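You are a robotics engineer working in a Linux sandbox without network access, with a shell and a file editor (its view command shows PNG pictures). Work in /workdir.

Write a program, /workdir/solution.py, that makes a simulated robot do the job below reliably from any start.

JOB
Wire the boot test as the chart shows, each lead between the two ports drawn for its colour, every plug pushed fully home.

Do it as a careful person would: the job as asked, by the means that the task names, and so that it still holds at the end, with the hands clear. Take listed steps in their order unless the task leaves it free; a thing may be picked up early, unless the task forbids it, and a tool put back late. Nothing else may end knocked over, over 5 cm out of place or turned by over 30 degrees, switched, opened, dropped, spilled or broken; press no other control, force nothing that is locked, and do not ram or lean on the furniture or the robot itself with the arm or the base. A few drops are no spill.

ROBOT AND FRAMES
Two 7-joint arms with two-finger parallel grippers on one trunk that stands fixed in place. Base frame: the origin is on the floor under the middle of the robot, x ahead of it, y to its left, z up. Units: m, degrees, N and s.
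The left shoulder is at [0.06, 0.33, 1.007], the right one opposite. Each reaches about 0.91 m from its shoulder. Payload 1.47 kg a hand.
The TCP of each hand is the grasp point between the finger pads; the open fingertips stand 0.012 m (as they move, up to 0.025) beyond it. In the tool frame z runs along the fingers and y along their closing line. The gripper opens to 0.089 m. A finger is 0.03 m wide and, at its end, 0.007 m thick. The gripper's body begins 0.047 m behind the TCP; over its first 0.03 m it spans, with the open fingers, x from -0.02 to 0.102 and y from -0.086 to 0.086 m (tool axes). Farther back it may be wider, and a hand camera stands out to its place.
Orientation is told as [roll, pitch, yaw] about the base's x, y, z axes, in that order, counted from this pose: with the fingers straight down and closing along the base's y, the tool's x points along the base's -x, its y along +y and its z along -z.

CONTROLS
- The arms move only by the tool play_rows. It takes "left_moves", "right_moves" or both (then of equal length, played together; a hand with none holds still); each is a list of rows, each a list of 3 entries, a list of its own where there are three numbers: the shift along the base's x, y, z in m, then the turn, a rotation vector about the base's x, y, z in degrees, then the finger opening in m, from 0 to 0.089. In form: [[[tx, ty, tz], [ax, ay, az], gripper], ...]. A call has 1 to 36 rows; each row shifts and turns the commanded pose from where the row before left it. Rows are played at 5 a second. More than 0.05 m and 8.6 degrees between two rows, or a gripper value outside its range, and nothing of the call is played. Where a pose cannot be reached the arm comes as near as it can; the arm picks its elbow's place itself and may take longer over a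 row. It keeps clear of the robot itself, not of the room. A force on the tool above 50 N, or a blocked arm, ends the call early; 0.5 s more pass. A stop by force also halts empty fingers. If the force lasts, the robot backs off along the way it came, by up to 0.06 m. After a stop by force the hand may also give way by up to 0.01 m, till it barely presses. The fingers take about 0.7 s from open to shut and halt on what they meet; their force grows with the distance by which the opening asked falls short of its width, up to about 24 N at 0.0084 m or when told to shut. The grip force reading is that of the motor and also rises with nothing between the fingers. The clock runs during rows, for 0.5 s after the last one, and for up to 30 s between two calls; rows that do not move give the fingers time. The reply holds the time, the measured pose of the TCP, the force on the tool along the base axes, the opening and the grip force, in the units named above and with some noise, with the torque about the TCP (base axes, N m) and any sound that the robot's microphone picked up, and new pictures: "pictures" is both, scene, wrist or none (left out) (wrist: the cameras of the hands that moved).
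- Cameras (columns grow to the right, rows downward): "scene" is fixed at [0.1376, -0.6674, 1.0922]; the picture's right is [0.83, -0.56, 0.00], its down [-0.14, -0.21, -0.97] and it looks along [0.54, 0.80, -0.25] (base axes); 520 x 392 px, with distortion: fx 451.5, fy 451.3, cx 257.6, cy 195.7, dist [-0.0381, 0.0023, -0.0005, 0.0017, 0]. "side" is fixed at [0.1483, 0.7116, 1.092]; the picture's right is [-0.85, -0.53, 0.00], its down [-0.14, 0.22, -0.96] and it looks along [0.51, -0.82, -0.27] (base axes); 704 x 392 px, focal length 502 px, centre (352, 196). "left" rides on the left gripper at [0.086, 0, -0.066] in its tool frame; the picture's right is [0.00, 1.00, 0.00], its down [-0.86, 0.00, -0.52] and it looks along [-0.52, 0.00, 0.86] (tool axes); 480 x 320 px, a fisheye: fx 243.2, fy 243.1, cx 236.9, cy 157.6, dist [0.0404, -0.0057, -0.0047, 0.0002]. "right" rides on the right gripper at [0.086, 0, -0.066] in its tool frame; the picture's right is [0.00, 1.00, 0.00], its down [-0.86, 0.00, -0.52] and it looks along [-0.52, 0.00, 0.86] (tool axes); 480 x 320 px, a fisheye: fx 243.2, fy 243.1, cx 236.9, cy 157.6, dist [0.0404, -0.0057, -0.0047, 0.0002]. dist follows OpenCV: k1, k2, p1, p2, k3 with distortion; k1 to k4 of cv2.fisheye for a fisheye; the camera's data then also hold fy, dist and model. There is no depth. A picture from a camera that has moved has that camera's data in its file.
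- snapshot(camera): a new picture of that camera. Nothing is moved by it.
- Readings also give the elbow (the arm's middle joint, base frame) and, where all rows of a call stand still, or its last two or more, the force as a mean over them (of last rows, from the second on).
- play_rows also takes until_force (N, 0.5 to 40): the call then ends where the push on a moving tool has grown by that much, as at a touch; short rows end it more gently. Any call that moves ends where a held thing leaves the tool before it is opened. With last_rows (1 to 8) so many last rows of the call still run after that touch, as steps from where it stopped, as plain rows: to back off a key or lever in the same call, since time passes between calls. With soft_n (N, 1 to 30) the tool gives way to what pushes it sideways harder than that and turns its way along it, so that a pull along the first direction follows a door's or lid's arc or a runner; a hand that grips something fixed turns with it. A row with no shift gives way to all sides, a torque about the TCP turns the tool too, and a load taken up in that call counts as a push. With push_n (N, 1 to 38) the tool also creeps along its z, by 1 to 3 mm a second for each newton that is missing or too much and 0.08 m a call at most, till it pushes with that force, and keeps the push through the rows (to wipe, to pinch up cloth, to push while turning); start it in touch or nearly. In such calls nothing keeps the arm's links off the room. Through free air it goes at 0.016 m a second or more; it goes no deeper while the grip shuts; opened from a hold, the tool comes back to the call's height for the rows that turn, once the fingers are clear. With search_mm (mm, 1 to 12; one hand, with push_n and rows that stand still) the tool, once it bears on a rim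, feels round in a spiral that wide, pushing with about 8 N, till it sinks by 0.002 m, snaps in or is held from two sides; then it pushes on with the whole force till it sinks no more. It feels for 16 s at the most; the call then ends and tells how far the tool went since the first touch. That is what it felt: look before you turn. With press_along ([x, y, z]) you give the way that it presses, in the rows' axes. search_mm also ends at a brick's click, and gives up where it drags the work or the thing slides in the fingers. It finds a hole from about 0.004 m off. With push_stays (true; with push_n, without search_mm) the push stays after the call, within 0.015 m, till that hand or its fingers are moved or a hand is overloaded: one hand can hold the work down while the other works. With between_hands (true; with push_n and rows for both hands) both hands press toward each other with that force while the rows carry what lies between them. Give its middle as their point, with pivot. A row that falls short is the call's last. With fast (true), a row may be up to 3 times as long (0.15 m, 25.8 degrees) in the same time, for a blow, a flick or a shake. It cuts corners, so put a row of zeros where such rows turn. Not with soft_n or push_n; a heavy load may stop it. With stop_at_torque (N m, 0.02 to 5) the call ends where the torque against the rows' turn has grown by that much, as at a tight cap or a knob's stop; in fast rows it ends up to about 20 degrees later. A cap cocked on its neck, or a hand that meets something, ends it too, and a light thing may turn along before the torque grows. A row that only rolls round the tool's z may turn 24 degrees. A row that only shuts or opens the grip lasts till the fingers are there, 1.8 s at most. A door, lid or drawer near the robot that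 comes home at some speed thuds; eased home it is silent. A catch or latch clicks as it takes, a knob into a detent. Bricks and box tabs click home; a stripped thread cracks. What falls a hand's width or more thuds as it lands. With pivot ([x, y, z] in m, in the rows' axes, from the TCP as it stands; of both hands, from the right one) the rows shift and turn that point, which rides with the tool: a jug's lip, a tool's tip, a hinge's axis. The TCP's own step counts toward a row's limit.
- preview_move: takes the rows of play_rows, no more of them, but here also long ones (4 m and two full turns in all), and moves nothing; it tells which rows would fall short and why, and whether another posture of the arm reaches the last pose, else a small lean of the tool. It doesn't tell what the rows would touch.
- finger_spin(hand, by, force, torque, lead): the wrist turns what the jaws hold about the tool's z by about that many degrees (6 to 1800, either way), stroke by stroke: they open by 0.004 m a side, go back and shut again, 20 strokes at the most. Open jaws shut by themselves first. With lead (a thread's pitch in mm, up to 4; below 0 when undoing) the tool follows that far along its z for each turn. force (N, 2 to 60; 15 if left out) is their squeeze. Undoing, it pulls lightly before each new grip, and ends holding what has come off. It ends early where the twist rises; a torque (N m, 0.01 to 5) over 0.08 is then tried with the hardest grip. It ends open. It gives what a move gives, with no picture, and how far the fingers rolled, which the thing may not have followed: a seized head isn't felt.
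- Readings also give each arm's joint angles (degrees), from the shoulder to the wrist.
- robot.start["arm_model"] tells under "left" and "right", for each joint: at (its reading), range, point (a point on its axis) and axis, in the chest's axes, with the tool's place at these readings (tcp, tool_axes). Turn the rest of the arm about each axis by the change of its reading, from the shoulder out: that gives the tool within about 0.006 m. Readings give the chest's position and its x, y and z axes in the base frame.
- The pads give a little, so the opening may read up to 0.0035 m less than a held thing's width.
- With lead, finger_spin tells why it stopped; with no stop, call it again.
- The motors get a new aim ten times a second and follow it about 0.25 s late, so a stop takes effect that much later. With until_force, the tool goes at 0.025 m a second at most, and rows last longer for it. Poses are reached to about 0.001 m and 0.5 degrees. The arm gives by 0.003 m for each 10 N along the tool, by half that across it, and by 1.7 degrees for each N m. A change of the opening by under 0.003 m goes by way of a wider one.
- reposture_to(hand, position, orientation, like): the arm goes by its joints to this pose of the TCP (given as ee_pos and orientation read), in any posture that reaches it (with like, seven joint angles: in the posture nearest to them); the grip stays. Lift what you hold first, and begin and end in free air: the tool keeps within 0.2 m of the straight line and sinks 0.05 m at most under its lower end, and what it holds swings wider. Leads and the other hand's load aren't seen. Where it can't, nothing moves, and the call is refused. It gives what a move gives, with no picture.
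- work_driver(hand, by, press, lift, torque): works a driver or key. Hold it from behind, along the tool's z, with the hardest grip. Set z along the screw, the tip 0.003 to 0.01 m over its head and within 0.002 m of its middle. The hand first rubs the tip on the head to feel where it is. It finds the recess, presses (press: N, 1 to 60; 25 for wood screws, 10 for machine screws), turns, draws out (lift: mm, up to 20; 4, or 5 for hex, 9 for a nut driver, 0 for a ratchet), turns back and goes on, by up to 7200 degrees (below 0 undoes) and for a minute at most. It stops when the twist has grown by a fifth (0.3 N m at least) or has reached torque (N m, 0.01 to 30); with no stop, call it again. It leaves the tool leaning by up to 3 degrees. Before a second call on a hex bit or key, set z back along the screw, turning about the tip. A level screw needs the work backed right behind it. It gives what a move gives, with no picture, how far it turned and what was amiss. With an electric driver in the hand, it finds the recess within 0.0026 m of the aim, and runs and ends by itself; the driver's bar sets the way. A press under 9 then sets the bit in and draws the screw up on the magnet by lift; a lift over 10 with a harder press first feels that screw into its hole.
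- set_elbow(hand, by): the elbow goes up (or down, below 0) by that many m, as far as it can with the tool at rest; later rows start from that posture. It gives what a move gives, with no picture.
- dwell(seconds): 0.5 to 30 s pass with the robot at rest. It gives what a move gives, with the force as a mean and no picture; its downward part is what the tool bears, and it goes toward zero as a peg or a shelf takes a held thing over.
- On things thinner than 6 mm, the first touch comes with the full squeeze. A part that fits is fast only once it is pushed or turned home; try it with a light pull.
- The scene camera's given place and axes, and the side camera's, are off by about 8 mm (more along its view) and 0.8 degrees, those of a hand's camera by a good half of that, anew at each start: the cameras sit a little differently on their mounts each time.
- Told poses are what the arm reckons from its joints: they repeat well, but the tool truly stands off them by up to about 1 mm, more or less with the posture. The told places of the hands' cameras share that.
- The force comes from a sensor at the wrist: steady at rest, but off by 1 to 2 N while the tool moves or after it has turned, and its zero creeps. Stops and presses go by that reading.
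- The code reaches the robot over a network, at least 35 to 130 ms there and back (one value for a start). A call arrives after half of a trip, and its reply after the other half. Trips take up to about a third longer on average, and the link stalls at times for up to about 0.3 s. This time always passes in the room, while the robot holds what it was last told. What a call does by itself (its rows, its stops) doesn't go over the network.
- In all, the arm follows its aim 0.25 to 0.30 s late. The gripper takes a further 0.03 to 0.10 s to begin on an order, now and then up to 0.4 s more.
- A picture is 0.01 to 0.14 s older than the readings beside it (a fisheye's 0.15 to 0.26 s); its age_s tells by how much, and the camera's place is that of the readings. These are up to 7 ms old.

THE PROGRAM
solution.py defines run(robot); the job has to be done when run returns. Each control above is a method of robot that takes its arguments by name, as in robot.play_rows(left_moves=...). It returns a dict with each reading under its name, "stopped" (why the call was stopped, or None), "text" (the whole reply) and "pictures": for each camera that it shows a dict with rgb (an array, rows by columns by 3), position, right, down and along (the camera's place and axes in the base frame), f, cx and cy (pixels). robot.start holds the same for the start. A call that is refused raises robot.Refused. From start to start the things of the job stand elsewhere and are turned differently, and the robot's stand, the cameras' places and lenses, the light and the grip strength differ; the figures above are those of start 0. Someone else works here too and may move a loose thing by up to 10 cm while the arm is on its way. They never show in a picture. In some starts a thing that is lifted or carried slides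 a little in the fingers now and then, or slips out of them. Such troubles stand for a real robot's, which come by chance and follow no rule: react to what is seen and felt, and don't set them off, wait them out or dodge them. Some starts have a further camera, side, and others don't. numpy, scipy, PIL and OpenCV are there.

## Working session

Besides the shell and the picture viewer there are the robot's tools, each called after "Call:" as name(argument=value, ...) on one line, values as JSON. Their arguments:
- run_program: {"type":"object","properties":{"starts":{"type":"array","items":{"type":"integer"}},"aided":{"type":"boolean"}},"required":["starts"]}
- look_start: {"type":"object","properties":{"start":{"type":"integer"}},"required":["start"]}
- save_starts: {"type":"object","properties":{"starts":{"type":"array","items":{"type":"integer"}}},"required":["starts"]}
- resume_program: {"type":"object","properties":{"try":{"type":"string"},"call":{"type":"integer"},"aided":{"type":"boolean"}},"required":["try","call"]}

Start 0 reads:
time: 0.0
left_ee_pos: [0.4537, 0.2254, 1.0486]
left_orientation: [0.0, 0.0, 0.1]
left_wrist_force: [0.0, 0.0, 0.0]
left_ft_torque: [0.0, 0.0, 0.0]
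left_gripper_width: 0.0887
left_finger_force: 0.0
left_joint angles: [70.3, -21.9, -46.7, 117.6, -16.1, 78.2, -150.8]
left_elbow: [0.0711, 0.4139, 1.2921]
right_ee_pos: [0.416, -0.2028, 1.0762]
right_orientation: [0.0, 0.0, 0.0]
right_wrist_force: [0.0, 0.0, 0.0]
right_ft_torque: [0.0, 0.0, 0.0]
right_gripper_width: 0.0887
right_finger_force: 0.0
right_joint angles: [80.2, -31.6, -45.7, 117.6, -22.1, 85.8, -139.3]
right_elbow: [0.0761, -0.457, 1.2762]
chest position: [0.0, -0.0001, 1.0068]
chest axes: [[1.0, -0.0002, 0.0], [0.0002, 1.0, 0.0], [0.0, 0.0, 1.0]]
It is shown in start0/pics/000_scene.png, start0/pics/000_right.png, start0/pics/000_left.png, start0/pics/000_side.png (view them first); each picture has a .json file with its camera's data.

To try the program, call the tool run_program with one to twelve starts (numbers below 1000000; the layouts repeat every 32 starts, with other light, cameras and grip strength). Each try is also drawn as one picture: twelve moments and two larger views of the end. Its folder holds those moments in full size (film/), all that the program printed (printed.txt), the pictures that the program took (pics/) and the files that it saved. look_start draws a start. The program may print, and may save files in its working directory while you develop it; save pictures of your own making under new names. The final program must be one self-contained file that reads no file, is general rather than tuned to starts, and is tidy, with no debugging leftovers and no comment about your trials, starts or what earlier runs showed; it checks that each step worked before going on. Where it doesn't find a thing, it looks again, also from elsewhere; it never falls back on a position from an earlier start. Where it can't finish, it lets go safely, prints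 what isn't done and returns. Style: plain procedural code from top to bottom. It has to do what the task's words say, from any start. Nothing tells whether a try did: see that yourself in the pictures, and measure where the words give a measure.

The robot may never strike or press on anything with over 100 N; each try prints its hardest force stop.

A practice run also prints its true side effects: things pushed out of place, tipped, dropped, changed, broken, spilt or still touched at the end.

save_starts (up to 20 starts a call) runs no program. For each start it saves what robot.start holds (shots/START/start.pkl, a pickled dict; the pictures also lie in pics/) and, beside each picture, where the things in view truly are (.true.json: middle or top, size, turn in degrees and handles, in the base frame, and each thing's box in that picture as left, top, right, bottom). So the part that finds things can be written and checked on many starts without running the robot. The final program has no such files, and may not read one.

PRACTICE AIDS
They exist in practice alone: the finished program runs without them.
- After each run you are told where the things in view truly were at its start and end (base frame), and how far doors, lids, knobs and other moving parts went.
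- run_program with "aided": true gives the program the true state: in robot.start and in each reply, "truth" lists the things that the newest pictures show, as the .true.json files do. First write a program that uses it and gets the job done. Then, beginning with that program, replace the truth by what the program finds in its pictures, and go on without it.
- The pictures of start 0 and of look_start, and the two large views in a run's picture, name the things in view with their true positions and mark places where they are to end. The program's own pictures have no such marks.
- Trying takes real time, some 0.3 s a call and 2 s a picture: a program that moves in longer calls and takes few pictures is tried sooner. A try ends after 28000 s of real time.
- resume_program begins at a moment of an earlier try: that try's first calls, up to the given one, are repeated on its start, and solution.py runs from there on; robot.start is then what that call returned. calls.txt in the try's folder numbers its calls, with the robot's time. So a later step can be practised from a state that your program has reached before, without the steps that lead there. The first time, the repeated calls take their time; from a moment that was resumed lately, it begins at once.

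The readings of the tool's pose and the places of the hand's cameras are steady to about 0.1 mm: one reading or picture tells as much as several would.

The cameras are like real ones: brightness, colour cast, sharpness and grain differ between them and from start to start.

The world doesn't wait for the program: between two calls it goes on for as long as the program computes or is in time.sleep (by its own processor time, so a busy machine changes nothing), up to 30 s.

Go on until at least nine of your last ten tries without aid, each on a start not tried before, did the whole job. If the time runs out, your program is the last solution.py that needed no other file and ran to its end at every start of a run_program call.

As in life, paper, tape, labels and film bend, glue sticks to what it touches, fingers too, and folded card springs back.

```bash
cd /workdir; ls -laR . | head -50; cat start0/pics/*.json; nproc; free -g; python3 -c "import cv2, scipy, numpy; print(cv2.__version__, scipy.__version__, numpy.__version__)"; pip list 2>/dev/null
```

```text
.:
total 16
drwxr-xr-x  4 agent agent 4096 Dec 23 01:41 .
drwxr-xr-x 22 root  root  4096 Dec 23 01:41 ..
drwxr-xr-x  2 agent agent 4096 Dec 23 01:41 pics
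drwxr-xr-x  3 agent agent 4096 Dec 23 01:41 start0

./pics:
total 8
drwxr-xr-x 2 agent agent 4096 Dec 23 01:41 .
drwxr-xr-x 4 agent agent 4096 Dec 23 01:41 ..

./start0:
total 12
drwxr-xr-x 3 agent agent 4096 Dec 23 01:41 .
drwxr-xr-x 4 agent agent 4096 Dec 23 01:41 ..
drwxr-xr-x 2 agent agent 4096 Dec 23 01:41 pics

./start0/pics:
total 1256
drwxr-xr-x 2 agent agent   4096 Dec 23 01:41 .
drwxr-xr-x 3 agent agent   4096 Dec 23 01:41 ..
-rw-r--r-- 1 agent agent    272 Jan  1  1970 000_left.json
-rw-r--r-- 1 agent agent 253850 Jan  1  1970 000_left.png
-rw-r--r-- 1 agent agent    272 Jan  1  1970 000_right.json
-rw-r--r-- 1 agent agent 239785 Jan  1  1970 000_right.png
-rw-r--r-- 1 agent agent    278 Jan  1  1970 000_scene.json
-rw-r--r-- 1 agent agent 329866 Jan  1  1970 000_scene.png
-rw-r--r-- 1 agent agent    198 Jan  1  1970 000_side.json
-rw-r--r-- 1 agent agent 434000 Jan  1  1970 000_side.png
{"position": [0.3676, 0.2255, 1.1146], "right": [-0.0006, 1.0, 0.0019], "down": [0.8561, -0.0004, 0.5169], "along": [0.5169, 0.0019, -0.8561], "f": 243.2, "cx": 236.9, "cy": 157.6, "fy": 243.1, "dist": [0.0404, -0.0057, -0.0047, 0.0002], "model": "fisheye", "age_s": 0.22}{"position": [0.3301, -0.203, 1.1423], "right": [0.0007, 1.0, 0.0026], "down": [0.8559, -0.0019, 0.5171], "along": [0.5171, 0.0019, -0.8559], "f": 243.2, "cx": 236.9, "cy": 157.6, "fy": 243.1, "dist": [0.0404, -0.0057, -0.0047, 0.0002], "model": "fisheye", "age_s": 0.207}{"position": [0.1376, -0.6674, 1.0922], "right": [0.8292, -0.5589, 0.0], "down": [-0.1385, -0.2055, -0.9688], "along": [0.5415, 0.8034, -0.2478], "f": 451.5, "cx": 257.6, "cy": 195.7, "fy": 451.3, "dist": [-0.0381, 0.0023, -0.0005, 0.0017, 0], "model": "radial", "age_s": 0.029}{"position": [0.1483, 0.7116, 1.092], "right": [-0.8463, -0.5328, 0.0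], "down": [-0.1413, 0.2245, -0.9642], "along": [0.5137, -0.8159, -0.2652], "f": 501.8, "cx": 352.0, "cy": 196.0, "age_s": 0.047}2
               total        used        free      shared  buff/cache   available
Mem:               3           0           3           0           0           3
Swap:              0           0           0
4.12.0 1.16.1 2.3.5
```

View /workdir/start0/pics/000_scene.png

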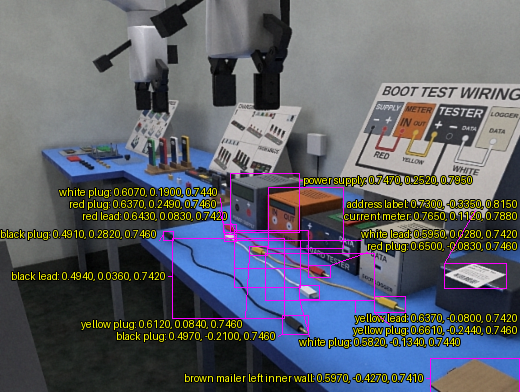

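View /workdir/start0/pics/000_right.png

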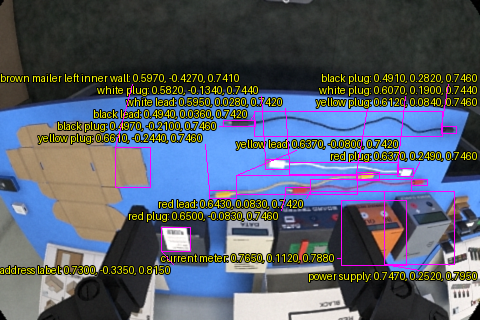

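View /workdir/start0/pics/000_left.png

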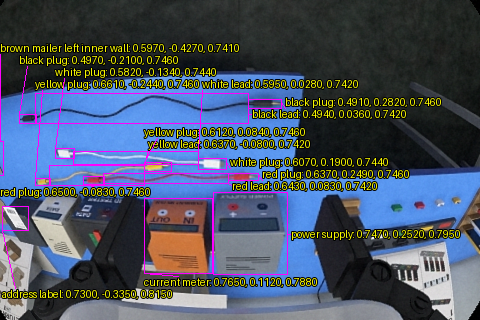

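View /workdir/start0/pics/000_side.png

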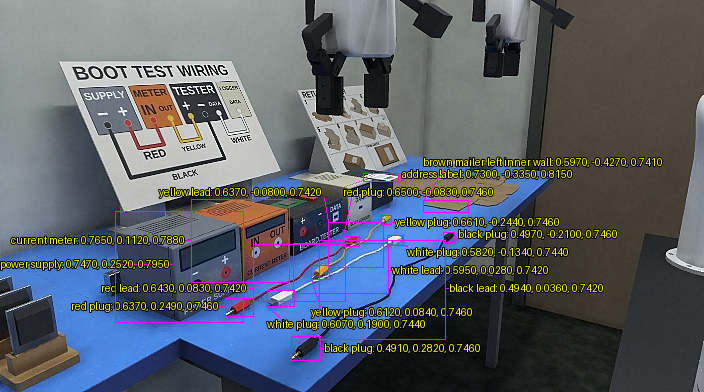

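Call:
save_starts(starts=[0,1,2,3,4,5,6,7,8,9,10,11,12,13,14,15,16,17,18,19])

```text
shots/0: start.pkl, pics/000_scene.true.json, pics/000_right.true.json, pics/000_left.true.json, pics/000_side.true.json
shots/1: start.pkl, pics/000_scene.true.json, pics/000_right.true.json, pics/000_left.true.json, pics/000_side.true.json
shots/2: start.pkl, pics/000_scene.true.json, pics/000_right.true.json, pics/000_left.true.json, pics/000_side.true.json
shots/3: start.pkl, pics/000_scene.true.json, pics/000_right.true.json, pics/000_left.true.json, pics/000_side.true.json
shots/4: start.pkl, pics/000_scene.true.json, pics/000_right.true.json, pics/000_left.true.json, pics/000_side.true.json
shots/5: start.pkl, pics/000_scene.true.json, pics/000_right.true.json, pics/000_left.true.json, pics/000_side.true.json
shots/6: start.pkl, pics/000_scene.true.json, pics/000_right.true.json, pics/000_left.true.json, pics/000_side.true.json
shots/7: start.pkl, pics/000_scene.true.json, pics/000_right.true.json, pics/000_left.true.json, pics/000_side.true.json
shots/8: start.pkl, pics/000_scene.true.json, pics/000_right.true.json, pics/000_left.true.json, pics/000_side.true.json
shots/9: start.pkl, pics/000_scene.true.json, pics/000_right.true.json, pics/000_left.true.json, pics/000_side.true.json
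shots/10: start.pkl, pics/000_scene.true.json, pics/000_right.true.json, pics/000_left.true.json, pics/000_side.true.json
shots/11: start.pkl, pics/000_scene.true.json, pics/000_right.true.json, pics/000_left.true.json, pics/000_side.true.json
shots/12: start.pkl, pics/000_scene.true.json, pics/000_right.true.json, pics/000_left.true.json, pics/000_side.true.json
shots/13: start.pkl, pics/000_scene.true.json, pics/000_right.true.json, pics/000_left.true.json, pics/000_side.true.json
shots/14: start.pkl, pics/000_scene.true.json, pics/000_right.true.json, pics/000_left.true.json, pics/000_side.true.json
shots/15: start.pkl, pics/000_scene.true.json, pics/000_right.true.json, pics/000_left.true.json, pics/000_side.true.json
shots/16: start.pkl, pics/000_scene.true.json, pics/000_right.true.json, pics/000_left.true.json, pics/000_side.true.json
shots/17: start.pkl, pics/000_scene.true.json, pics/000_right.true.json, pics/000_left.true.json, pics/000_side.true.json
shots/18: start.pkl, pics/000_scene.true.json, pics/000_right.true.json, pics/000_left.true.json, pics/000_side.true.json
shots/19: start.pkl, pics/000_scene.true.json, pics/000_right.true.json, pics/000_left.true.json, pics/000_side.true.json
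```

```bash
cd /workdir; ls -R shots/0 shots/1; cat shots/0/pics/000_side.true.json; echo; cat shots/0/pics/000_right.true.json; python3 -c "
import pickle
d=pickle.load(open('shots/0/start.pkl','rb'))
for k,v in d.items():
    if k=='pictures':
        for c,p in v.items(): print(c,{a:(b if a!='rgb' else b.shape) for a,b in p.items()})
    else: print(k,v)
"
```

```text
shots/0:
pics
start.pkl

shots/0/pics:
000_left.json
000_left.png
000_left.true.json
000_right.json
000_right.png
000_right.true.json
000_scene.json
000_scene.png
000_scene.true.json
000_side.json
000_side.png
000_side.true.json

shots/1:
pics
start.pkl

shots/1/pics:
000_left.json
000_left.png
000_left.true.json
000_right.json
000_right.png
000_right.true.json
000_scene.json
000_scene.png
000_scene.true.json
000_side.json
000_side.png
000_side.true.json
{"time_s": 0.0, "things": [{"name": "red lead", "centre": [0.643, 0.083, 0.742], "corners": [[0.649, -0.052, 0.746], [0.638, 0.218, 0.746], [0.638, 0.218, 0.746], [0.649, -0.052, 0.746]], "top_z": 0.746, "box": [253, 244, 345, 301]}, {"name": "red plug", "centre": [0.637, 0.249, 0.746], "size": [0.014, 0.012, 0.046], "yaw": 2.0, "tilt": 90, "foot_top_z": [0.74, 0.752], "box": [225, 298, 253, 316]}, {"name": "red plug", "centre": [0.65, -0.083, 0.746], "size": [0.014, 0.012, 0.046], "yaw": -178.0, "tilt": 90, "foot_top_z": [0.74, 0.752], "box": [343, 236, 359, 246]}, {"name": "yellow lead", "centre": [0.637, -0.08, 0.742], "corners": [[0.657, -0.213, 0.746], [0.617, 0.054, 0.746], [0.617, 0.054, 0.746], [0.657, -0.213, 0.746]], "top_z": 0.746, "box": [328, 222, 383, 267]}, {"name": "yellow plug", "centre": [0.612, 0.084, 0.746], "size": [0.014, 0.012, 0.046], "yaw": 9.0, "tilt": 90, "foot_top_z": [0.74, 0.752], "box": [311, 265, 329, 279]}, {"name": "yellow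 plug", "centre": [0.661, -0.244, 0.746], "size": [0.014, 0.012, 0.046], "yaw": -171.0, "tilt": 90, "foot_top_z": [0.74, 0.752], "box": [381, 215, 391, 224]}, {"name": "white lead", "centre": [0.595, 0.028, 0.742], "corners": [[0.605, 0.163, 0.744], [0.605, 0.163, 0.744], [0.584, -0.107, 0.744], [0.584, -0.107, 0.744]], "top_z": 0.744, "box": [293, 243, 388, 293]}, {"name": "white plug", "centre": [0.607, 0.19, 0.744], "size": [0.017, 0.009, 0.039], "yaw": -5.0, "tilt": 90, "foot_top_z": [0.74, 0.749], "box": [267, 290, 294, 306]}, {"name": "white plug", "centre": [0.582, -0.134, 0.744], "size": [0.017, 0.009, 0.039], "yaw": 175.0, "tilt": 90, "foot_top_z": [0.74, 0.749], "box": [387, 235, 403, 245]}, {"name": "black lead", "centre": [0.494, 0.036, 0.742], "corners": [[0.497, -0.179, 0.746], [0.492, 0.251, 0.746], [0.492, 0.251, 0.746], [0.497, -0.179, 0.746]], "top_z": 0.746, "box": [319, 240, 445, 339]}, {"name": "black plug", "centre": [0.491, 0.282, 0.746], "size": [0.014, 0.012, 0.046], "yaw": 1.0, "tilt": 90, "foot_top_z": [0.74, 0.752], "box": [291, 336, 320, 360]}, {"name": "black plug", "centre": [0.497, -0.21, 0.746], "size": [0.014, 0.012, 0.046], "yaw": -179.0, "tilt": 90, "foot_top_z": [0.74, 0.752], "box": [443, 232, 454, 242]}, {"name": "power supply", "centre": [0.747, 0.252, 0.795], "size": [0.124, 0.13, 0.11], "yaw": -90.0, "tilt": 0, "foot_top_z": [0.74, 0.85], "box": [115, 211, 243, 322]}, {"name": "current meter", "centre": [0.765, 0.112, 0.788], "size": [0.118, 0.13, 0.096], "yaw": -90.0, "tilt": 0, "foot_top_z": [0.74, 0.836], "box": [191, 199, 289, 282]}, {"name": "address label", "centre": [0.73, -0.335, 0.815], "size": [0.052, 0.074, 0.0], "yaw": -90.0, "tilt": 0, "foot_top_z": [0.815, 0.816], "box": [363, 173, 398, 181]}, {"name": "brown mailer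 left inner wall", "centre": [0.597, -0.427, 0.741], "handles": [[0.597, -0.406, 0.741]], "moves": "turns", "axis": [1.0, 0.0, 0.0], "pivot": [0.597, -0.456, 0.741], "now": -0.0, "shut_open": [90.0, 0.0], "box": [423, 200, 468, 212]}]}
{"time_s": 0.0, "things": [{"name": "red lead", "centre": [0.643, 0.083, 0.742], "corners": [[0.649, -0.052, 0.746], [0.638, 0.218, 0.746], [0.638, 0.218, 0.746], [0.649, -0.052, 0.746]], "top_z": 0.746, "box": [310, 179, 411, 191]}, {"name": "red plug", "centre": [0.637, 0.249, 0.746], "size": [0.014, 0.012, 0.046], "yaw": 2.0, "tilt": 90, "foot_top_z": [0.74, 0.752], "box": [411, 179, 427, 185]}, {"name": "red plug", "centre": [0.65, -0.083, 0.746], "size": [0.014, 0.012, 0.046], "yaw": -178.0, "tilt": 90, "foot_top_z": [0.74, 0.752], "box": [285, 187, 310, 194]}, {"name": "yellow lead", "centre": [0.637, -0.08, 0.742], "corners": [[0.657, -0.213, 0.746], [0.617, 0.054, 0.746], [0.617, 0.054, 0.746], [0.657, -0.213, 0.746]], "top_z": 0.746, "box": [236, 175, 357, 194]}, {"name": "yellow plug", "centre": [0.612, 0.084, 0.746], "size": [0.014, 0.012, 0.046], "yaw": 9.0, "tilt": 90, "foot_top_z": [0.74, 0.752], "box": [356, 172, 379, 180]}, {"name": "yellow plug", "centre": [0.661, -0.244, 0.746], "size": [0.014, 0.012, 0.046], "yaw": -171.0, "tilt": 90, "foot_top_z": [0.74, 0.752], "box": [209, 190, 236, 198]}, {"name": "white lead", "centre": [0.595, 0.028, 0.742], "corners": [[0.605, 0.163, 0.744], [0.605, 0.163, 0.744], [0.584, -0.107, 0.744], [0.584, -0.107, 0.744]], "top_z": 0.744, "box": [289, 162, 398, 174]}, {"name": "white plug", "centre": [0.607, 0.19, 0.744], "size": [0.017, 0.009, 0.039], "yaw": -5.0, "tilt": 90, "foot_top_z": [0.74, 0.749], "box": [397, 168, 413, 176]}, {"name": "white plug", "centre": [0.582, -0.134, 0.744],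 "size": [0.017, 0.009, 0.039], "yaw": 175.0, "tilt": 90, "foot_top_z": [0.74, 0.749], "box": [265, 159, 289, 169]}, {"name": "black lead", "centre": [0.494, 0.036, 0.742], "corners": [[0.497, -0.179, 0.746], [0.492, 0.251, 0.746], [0.492, 0.251, 0.746], [0.497, -0.179, 0.746]], "top_z": 0.746, "box": [254, 111, 442, 136]}, {"name": "black plug", "centre": [0.491, 0.282, 0.746], "size": [0.014, 0.012, 0.046], "yaw": 1.0, "tilt": 90, "foot_top_z": [0.74, 0.752], "box": [441, 126, 456, 133]}, {"name": "black plug", "centre": [0.497, -0.21, 0.746], "size": [0.014, 0.012, 0.046], "yaw": -179.0, "tilt": 90, "foot_top_z": [0.74, 0.752], "box": [223, 120, 255, 126]}, {"name": "power supply", "centre": [0.747, 0.252, 0.795], "size": [0.124, 0.13, 0.11], "yaw": -90.0, "tilt": 0, "foot_top_z": [0.74, 0.85], "box": [384, 191, 454, 264]}, {"name": "current meter", "centre": [0.765, 0.112, 0.788], "size": [0.118, 0.13, 0.096], "yaw": -90.0, "tilt": 0, "foot_top_z": [0.74, 0.836], "box": [341, 200, 406, 265]}, {"name": "address label", "centre": [0.73, -0.335, 0.815], "size": [0.052, 0.074, 0.0], "yaw": -90.0, "tilt": 0, "foot_top_z": [0.815, 0.816], "box": [161, 227, 190, 251]}, {"name": "brown mailer left inner wall", "centre": [0.597, -0.427, 0.741], "handles": [[0.597, -0.406, 0.741]], "moves": "turns", "axis": [1.0, 0.0, 0.0], "pivot": [0.597, -0.456, 0.741], "now": -0.0, "shut_open": [90.0, 0.0], "box": [115, 147, 150, 187]}]}stopped None
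text time: 0.0
left_ee_pos: [0.4537, 0.2254, 1.0486]
left_orientation: [0.0, 0.0, 0.1]
left_wrist_force: [0.0, 0.0, 0.0]
left_ft_torque: [0.0, 0.0, 0.0]
left_gripper_width: 0.0887
left_finger_force: 0.0
left_joint angles: [70.3, -21.9, -46.7, 117.6, -16.1, 78.2, -150.8]
left_elbow: [0.0711, 0.4139, 1.2921]
right_ee_pos: [0.416, -0.2028, 1.0762]
right_orientation: [0.0, 0.0, 0.0]
right_wrist_force: [0.0, 0.0, 0.0]
right_ft_torque: [0.0, 0.0, 0.0]
right_gripper_width: 0.0887
right_finger_force: 0.0
right_joint angles: [80.2, -31.6, -45.7, 117.6, -22.1, 85.8, -139.3]
right_elbow: [0.0761, -0.457, 1.2762]
chest position: [0.0, -0.0001, 1.0068]
chest axes: [[1.0, -0.0002, 0.0], [0.0002, 1.0, 0.0], [0.0, 0.0, 1.0]]
time 0.0
left_ee_pos [0.4537, 0.2254, 1.0486]
left_orientation [0.0, 0.0, 0.1]
left_wrist_force [0.0, 0.0, 0.0]
left_ft_torque [0.0, 0.0, 0.0]
left_gripper_width 0.0887
left_finger_force 0.0
left_joint angles [70.3, -21.9, -46.7, 117.6, -16.1, 78.2, -150.8]
left_elbow [0.0711, 0.4139, 1.2921]
right_ee_pos [0.416, -0.2028, 1.0762]
right_orientation [0.0, 0.0, 0.0]
right_wrist_force [0.0, 0.0, 0.0]
right_ft_torque [0.0, 0.0, 0.0]
right_gripper_width 0.0887
right_finger_force 0.0
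right_joint angles [80.2, -31.6, -45.7, 117.6, -22.1, 85.8, -139.3]
right_elbow [0.0761, -0.457, 1.2762]
chest position [0.0, -0.0001, 1.0068]
chest axes [[1.0, -0.0002, 0.0], [0.0002, 1.0, 0.0], [0.0, 0.0, 1.0]]
scene {'position': array([ 0.1376, -0.6674,  1.0922]), 'right': array([ 0.8292, -0.5589,  0.    ]), 'down': array([-0.1385, -0.2055, -0.9688]), 'along': array([ 0.5415,  0.8034, -0.2478]), 'f': 451.5, 'cx': 257.6, 'cy': 195.7, 'fy': 451.3, 'dist': array([-0.0381,  0.0023, -0.0005,  0.0017,  0.    ]), 'model': 'radial', 'age_s': 0.029, 'rgb': (392, 520, 3)}
right {'position': array([ 0.3301, -0.203 ,  1.1423]), 'right': array([7.0e-04, 1.0e+00, 2.6e-03]), 'down': array([ 0.8559, -0.0019,  0.5171]), 'along': array([ 0.5171,  0.0019, -0.8559]), 'f': 243.2, 'cx': 236.9, 'cy': 157.6, 'fy': 243.1, 'dist': array([ 0.0404, -0.0057, -0.0047,  0.0002]), 'model': 'fisheye', 'age_s': 0.207, 'rgb': (320, 480, 3)}
left {'position': array([0.3676, 0.2255, 1.1146]), 'right': array([-6.0e-04,  1.0e+00,  1.9e-03]), 'down': array([ 8.561e-01, -4.000e-04,  5.169e-01]), 'along': array([ 0.5169,  0.0019, -0.8561]), 'f': 243.2, 'cx': 236.9, 'cy': 157.6, 'fy': 243.1, 'dist': array([ 0.0404, -0.0057, -0.0047,  0.0002]), 'model': 'fisheye', 'age_s': 0.22, 'rgb': (320, 480, 3)}
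side {'position': array([0.1483, 0.7116, 1.092 ]), 'right': array([-0.8463, -0.5328,  0.    ]), 'down': array([-0.1413,  0.2245, -0.9642]), 'along': array([ 0.5137, -0.8159, -0.2652]), 'f': 501.8, 'cx': 352.0, 'cy': 196.0, 'age_s': 0.047, 'rgb': (392, 704, 3)}
arm_model {'left': {'at': [70.32, -21.86, -46.72, 117.59, -16.07, 78.22, -150.83], 'range': [[-175.0, 175.0], [-116.0, 118.0], [-175.0, 175.0], [-3.0, 181.0], [-175.0, 175.0], [-95.0, 178.0], [-175.0, 175.0]], 'point': [[0.06, 0.33, 0.0], [0.06, 0.33, 0.0], [0.0233, 0.4327, 0.2719], [0.0705, 0.4141, 0.2853], [0.3872, 0.2625, 0.2885], [0.3872, 0.2625, 0.2885], [0.4536, 0.2255, 0.1915]], 'axis': [[0.0, 0.0, -1.0], [0.9416, 0.3368, 0.0], [0.1254, -0.3506, -0.9281], [0.418, 0.8671, -0.2711], [-0.8555, 0.476, 0.2036], [0.4862, 0.8738, 0.0], [-0.0004, 0.0002, 1.0]], 'slides': [False, False, False, False, False, False, False], 'tcp': [0.4537, 0.2255, 0.0417], 'tool_axes': [[-1.0, -0.0013, -0.0004], [-0.0013, 1.0, -0.0002], [0.0004, -0.0002, -1.0]]}, 'right': {'at': [80.2, -31.55, -45.72, 117.65, -22.08, 85.84, -139.28], 'range': [[-175.0, 175.0], [-116.0, 118.0], [-175.0, 175.0], [-3.0, 181.0], [-175.0, 175.0], [-95.0, 178.0], [-175.0, 175.0]], 'point': [[0.06, -0.33, 0.0], [0.06, -0.33, 0.0], [0.0339, -0.4811, 0.2497], [0.0763, -0.4567, 0.2689], [0.3581, -0.2526, 0.3159], [0.3581, -0.2526, 0.3159], [0.4158, -0.203, 0.219]], 'axis': [[0.0, 0.0, 1.0], [-0.9854, 0.1703, 0.0], [-0.0891, -0.5156, 0.8522], [-0.5841, 0.7201, 0.3746], [0.756, 0.6506, -0.0718], [-0.6523, 0.758, -0.0003], [0.0008, 0.0003, -1.0]], 'slides': [False, False, False, False, False, False, False], 'tcp': [0.4159, -0.2029, 0.0692], 'tool_axes': [[-1.0, 0.0001, -0.0008], [0.0001, 1.0, 0.0003], [0.0008, 0.0003, -1.0]]}}
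```

Call:
save_starts(starts=[20,21,22,23,24,25,26,27,28,29,30,31])

```text
shots/20: start.pkl, pics/000_scene.true.json, pics/000_right.true.json, pics/000_left.true.json, pics/000_side.true.json
shots/21: start.pkl, pics/000_scene.true.json, pics/000_right.true.json, pics/000_left.true.json, pics/000_side.true.json
shots/22: start.pkl, pics/000_scene.true.json, pics/000_right.true.json, pics/000_left.true.json, pics/000_side.true.json
shots/23: start.pkl, pics/000_scene.true.json, pics/000_right.true.json, pics/000_left.true.json, pics/000_side.true.json
shots/24: start.pkl, pics/000_scene.true.json, pics/000_right.true.json, pics/000_left.true.json, pics/000_side.true.json
shots/25: start.pkl, pics/000_scene.true.json, pics/000_right.true.json, pics/000_left.true.json, pics/000_side.true.json
shots/26: start.pkl, pics/000_scene.true.json, pics/000_right.true.json, pics/000_left.true.json, pics/000_side.true.json
shots/27: start.pkl, pics/000_scene.true.json, pics/000_right.true.json, pics/000_left.true.json, pics/000_side.true.json
shots/28: start.pkl, pics/000_scene.true.json, pics/000_right.true.json, pics/000_left.true.json, pics/000_side.true.json
shots/29: start.pkl, pics/000_scene.true.json, pics/000_right.true.json, pics/000_left.true.json, pics/000_side.true.json
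shots/30: start.pkl, pics/000_scene.true.json, pics/000_right.true.json, pics/000_left.true.json, pics/000_side.true.json
shots/31: start.pkl, pics/000_scene.true.json, pics/000_right.true.json, pics/000_left.true.json, pics/000_side.true.json
```

```bash
cd /workdir; mkdir -p dev view; cat > dev/mont.py <<'E'
import pickle,numpy as np,cv2,sys
from PIL import Image
def load(s): return pickle.load(open(f'/workdir/shots/{s}/start.pkl','rb'))
def mont(ims,cols,fn,size=None):
    if size: ims=[cv2.resize(i,size,interpolation=cv2.INTER_CUBIC) for i in ims]
    h=max(i.shape[0] for i in ims); w=max(i.shape[1] for i in ims)
    rows=(len(ims)+cols-1)//cols
    M=np.zeros((rows*h,cols*w,3),np.uint8)
    for k,i in enumerate(ims):
        if i.ndim==2: i=np.dstack([i]*3)
        M[k//cols*h:k//cols*h+i.shape[0],k%cols*w:k%cols*w+i.shape[1]]=i
    Image.fromarray(M).save(fn)
if __name__=='__main__':
    for g in range(4):
        ims=[]
        for s in range(g*9,min(32,g*9+9)):
            d=load(s); im=d['pictures']['scene']['rgb'].copy()
            cv2.putText(im,str(s),(5,25),0,0.8,(255,255,0),2); ims.append(im)
            print(s,list(d['pictures']),d['pictures']['scene']['position'],d['pictures']['scene']['f'],im.shape,d['pictures']['left']['f'],d['pictures']['left']['rgb'].shape,d['chest position'],d['left_ee_pos'],d['right_ee_pos'])
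        mont(ims,3,f'view/scene{g}.png')
E
python3 dev/mont.py
```

```text
0 ['scene', 'right', 'left', 'side'] [ 0.1376 -0.6674  1.0922] 451.5 (392, 520, 3) 243.2 (320, 480, 3) [0.0, -0.0001, 1.0068] [0.4537, 0.2254, 1.0486] [0.416, -0.2028, 1.0762]
1 ['scene', 'right', 'left', 'side'] [0.2712 0.5929 1.3307] 422.6 (392, 520, 3) 243.2 (320, 480, 3) [0.0, 0.0001, 1.007] [0.4479, 0.1179, 1.0466] [0.421, -0.2642, 1.0328]
2 ['scene', 'right', 'left', 'side'] [0.3646 0.5625 1.4952] 434.2 (392, 520, 3) 243.2 (320, 480, 3) [-0.0, 0.0, 1.0071] [0.4357, 0.1569, 1.0265] [0.4229, -0.1881, 1.0368]
3 ['scene', 'right', 'left', 'side'] [0.2429 0.6536 1.3851] 446.9 (392, 520, 3) 243.2 (320, 480, 3) [-0.0, -0.0001, 1.0071] [0.3995, 0.2344, 1.1098] [0.4308, -0.169, 1.0309]
4 ['scene', 'right', 'left', 'side'] [ 0.5596 -0.7401  1.5919] 449.7 (392, 520, 3) 243.2 (320, 480, 3) [0.0001, -0.0, 1.007] [0.4512, 0.1047, 1.0373] [0.3788, -0.3228, 1.0727]
5 ['scene', 'right', 'left', 'side'] [0.3556 0.5763 1.3652] 424.2 (392, 520, 3) 243.2 (320, 480, 3) [-0.0001, -0.0001, 1.0068] [0.385, 0.0704, 1.0695] [0.452, -0.3223, 1.0102]
6 ['scene', 'right', 'left', 'side'] [0.2241 0.7074 1.1343] 479.8 (392, 520, 3) 243.2 (320, 480, 3) [-0.0001, 0.0001, 1.0069] [0.3656, 0.1398, 1.0909] [0.4171, -0.2006, 1.0555]
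7 ['scene', 'right', 'left', 'side'] [0.2684 0.5001 1.3435] 434.9 (392, 520, 3) 243.2 (320, 480, 3) [0.0001, -0.0001, 1.007] [0.4605, 0.0428, 0.9883] [0.3878, -0.2527, 1.0747]
8 ['scene', 'right', 'left', 'side'] [ 0.031  -0.7693  1.2096] 443.9 (392, 520, 3) 243.2 (320, 480, 3) [-0.0001, -0.0, 1.007] [0.4378, 0.1498, 1.0586] [0.3996, -0.2329, 1.0355]
9 ['scene', 'right', 'left', 'side'] [ 0.2479 -0.8407  1.3999] 477.0 (392, 520, 3) 243.2 (320, 480, 3) [0.0, 0.0, 1.007] [0.389, 0.0425, 1.0556] [0.4087, -0.3381, 1.0665]
10 ['scene', 'right', 'left', 'side'] [0.3516 0.5344 1.5125] 443.1 (392, 520, 3) 243.2 (320, 480, 3) [-0.0, 0.0001, 1.0072] [0.3794, 0.0976, 1.1176] [0.4305, -0.1696, 1.011]
11 ['scene', 'right', 'left', 'side'] [ 0.206  -0.7359  1.3504] 424.0 (392, 520, 3) 243.2 (320, 480, 3) [0.0, 0.0, 1.007] [0.3735, 0.1182, 1.0684] [0.4282, -0.176, 1.072]
12 ['scene', 'right', 'left', 'side'] [0.2156 0.4701 1.4829] 462.7 (392, 520, 3) 243.2 (320, 480, 3) [-0.0001, 0.0001, 1.007] [0.3755, 0.1121, 1.1108] [0.4445, -0.2057, 1.0723]
13 ['scene', 'right', 'left', 'side'] [0.271  0.6588 1.4318] 436.1 (392, 520, 3) 243.2 (320, 480, 3) [0.0, -0.0, 1.0069] [0.4061, 0.2219, 1.0517] [0.4288, -0.1741, 1.0406]
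14 ['scene', 'right', 'left', 'side'] [ 0.0834 -0.6682  1.1501] 480.4 (392, 520, 3) 243.2 (320, 480, 3) [-0.0002, 0.0001, 1.007] [0.3482, 0.1789, 1.116] [0.4182, -0.1978, 1.0464]
15 ['scene', 'right', 'left', 'side'] [0.253  0.6834 1.354 ] 428.9 (392, 520, 3) 243.2 (320, 480, 3) [-0.0001, -0.0, 1.007] [0.4149, 0.2046, 1.0319] [0.4259, -0.1815, 1.0689]
16 ['scene', 'right', 'left', 'side'] [0.1268 0.5108 1.4316] 459.7 (392, 520, 3) 243.2 (320, 480, 3) [-0.0001, 0.0, 1.0069] [0.3744, 0.1149, 1.0953] [0.4112, -0.2132, 1.0747]
17 ['scene', 'right', 'left', 'side'] [0.0905 0.6505 1.3558] 497.1 (392, 520, 3) 243.2 (320, 480, 3) [0.0001, -0.0, 1.0068] [0.357, 0.1605, 1.1008] [0.4446, -0.1292, 1.0448]
18 ['scene', 'right', 'left', 'side'] [ 0.2856 -0.8066  1.3287] 436.1 (392, 520, 3) 243.2 (320, 480, 3) [-0.0001, -0.0, 1.0069] [0.4487, 0.1122, 1.0569] [0.3901, -0.2488, 1.0508]
19 ['scene', 'right', 'left', 'side'] [0.1033 0.5903 1.2274] 502.5 (392, 520, 3) 243.2 (320, 480, 3) [0.0, 0.0001, 1.007] [0.4378, 0.1499, 1.0521] [0.3915, -0.2462, 1.0926]
20 ['scene', 'right', 'left', 'side'] [0.3474 0.7447 1.1721] 425.9 (392, 520, 3) 243.2 (320, 480, 3) [0.0002, 0.0001, 1.007] [0.4192, 0.1964, 1.0705] [0.4164, -0.2025, 1.0565]
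21 ['scene', 'right', 'left', 'side'] [0.1067 0.6412 1.2051] 442.2 (392, 520, 3) 243.2 (320, 480, 3) [-0.0001, 0.0001, 1.0071] [0.4275, 0.1763, 1.0636] [0.4291, -0.1742, 1.0512]
22 ['scene', 'right', 'left', 'side'] [0.3275 0.5617 1.4724] 447.6 (392, 520, 3) 243.2 (320, 480, 3) [-0.0002, 0.0001, 1.007] [0.4155, 0.2032, 1.0348] [0.4307, -0.1684, 1.0183]
23 ['scene', 'right', 'left', 'side'] [ 0.2107 -0.6957  1.1043] 468.8 (392, 520, 3) 243.2 (320, 480, 3) [0.0002, 0.0001, 1.007] [0.4197, 0.1949, 1.0568] [0.3755, -0.113, 1.0687]
24 ['scene', 'right', 'left', 'side'] [0.1935 0.6601 1.1125] 484.6 (392, 520, 3) 243.2 (320, 480, 3) [-0.0, 0.0001, 1.0071] [0.3831, 0.0807, 1.0899] [0.3813, -0.2623, 1.1187]
25 ['scene', 'right', 'left', 'side'] [0.0174 0.5198 1.1334] 504.6 (392, 520, 3) 243.2 (320, 480, 3) [0.0001, -0.0001, 1.0072] [0.3852, 0.0699, 1.1105] [0.3757, -0.2714, 1.0937]
26 ['scene', 'right', 'left', 'side'] [0.1897 0.7131 1.1211] 461.7 (392, 520, 3) 243.2 (320, 480, 3) [0.0, 0.0, 1.0069] [0.4691, 0.2552, 1.0192] [0.4268, -0.179, 1.0745]
27 ['scene', 'right', 'left', 'side'] [0.0366 1.0974 1.2477] 504.6 (392, 520, 3) 243.2 (320, 480, 3) [0.0002, 0.0002, 1.0071] [0.4647, 0.2634, 1.0196] [0.4401, -0.144, 1.045]
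28 ['scene', 'right', 'left', 'side'] [0.3012 0.6841 1.3712] 424.5 (392, 520, 3) 243.2 (320, 480, 3) [-0.0, 0.0001, 1.007] [0.4261, 0.18, 1.0362] [0.3526, -0.1706, 1.1108]
29 ['scene', 'right', 'left', 'side'] [ 0.2481 -0.8811  1.2419] 444.5 (392, 520, 3) 243.2 (320, 480, 3) [-0.0, 0.0, 1.007] [0.3724, 0.1206, 1.0873] [0.4054, -0.2226, 1.078]
30 ['scene', 'right', 'left', 'side'] [ 0.1824 -0.671   1.3425] 504.6 (392, 520, 3) 243.2 (320, 480, 3) [-0.0, -0.0002, 1.007] [0.4492, 0.1124, 1.042] [0.3892, -0.2507, 1.0921]
31 ['scene', 'right', 'left', 'side'] [0.3376 0.7256 1.2244] 427.8 (392, 520, 3) 243.2 (320, 480, 3) [-0.0, 0.0001, 1.0071] [0.4338, 0.1611, 1.054] [0.4437, -0.1303, 1.0498]
```

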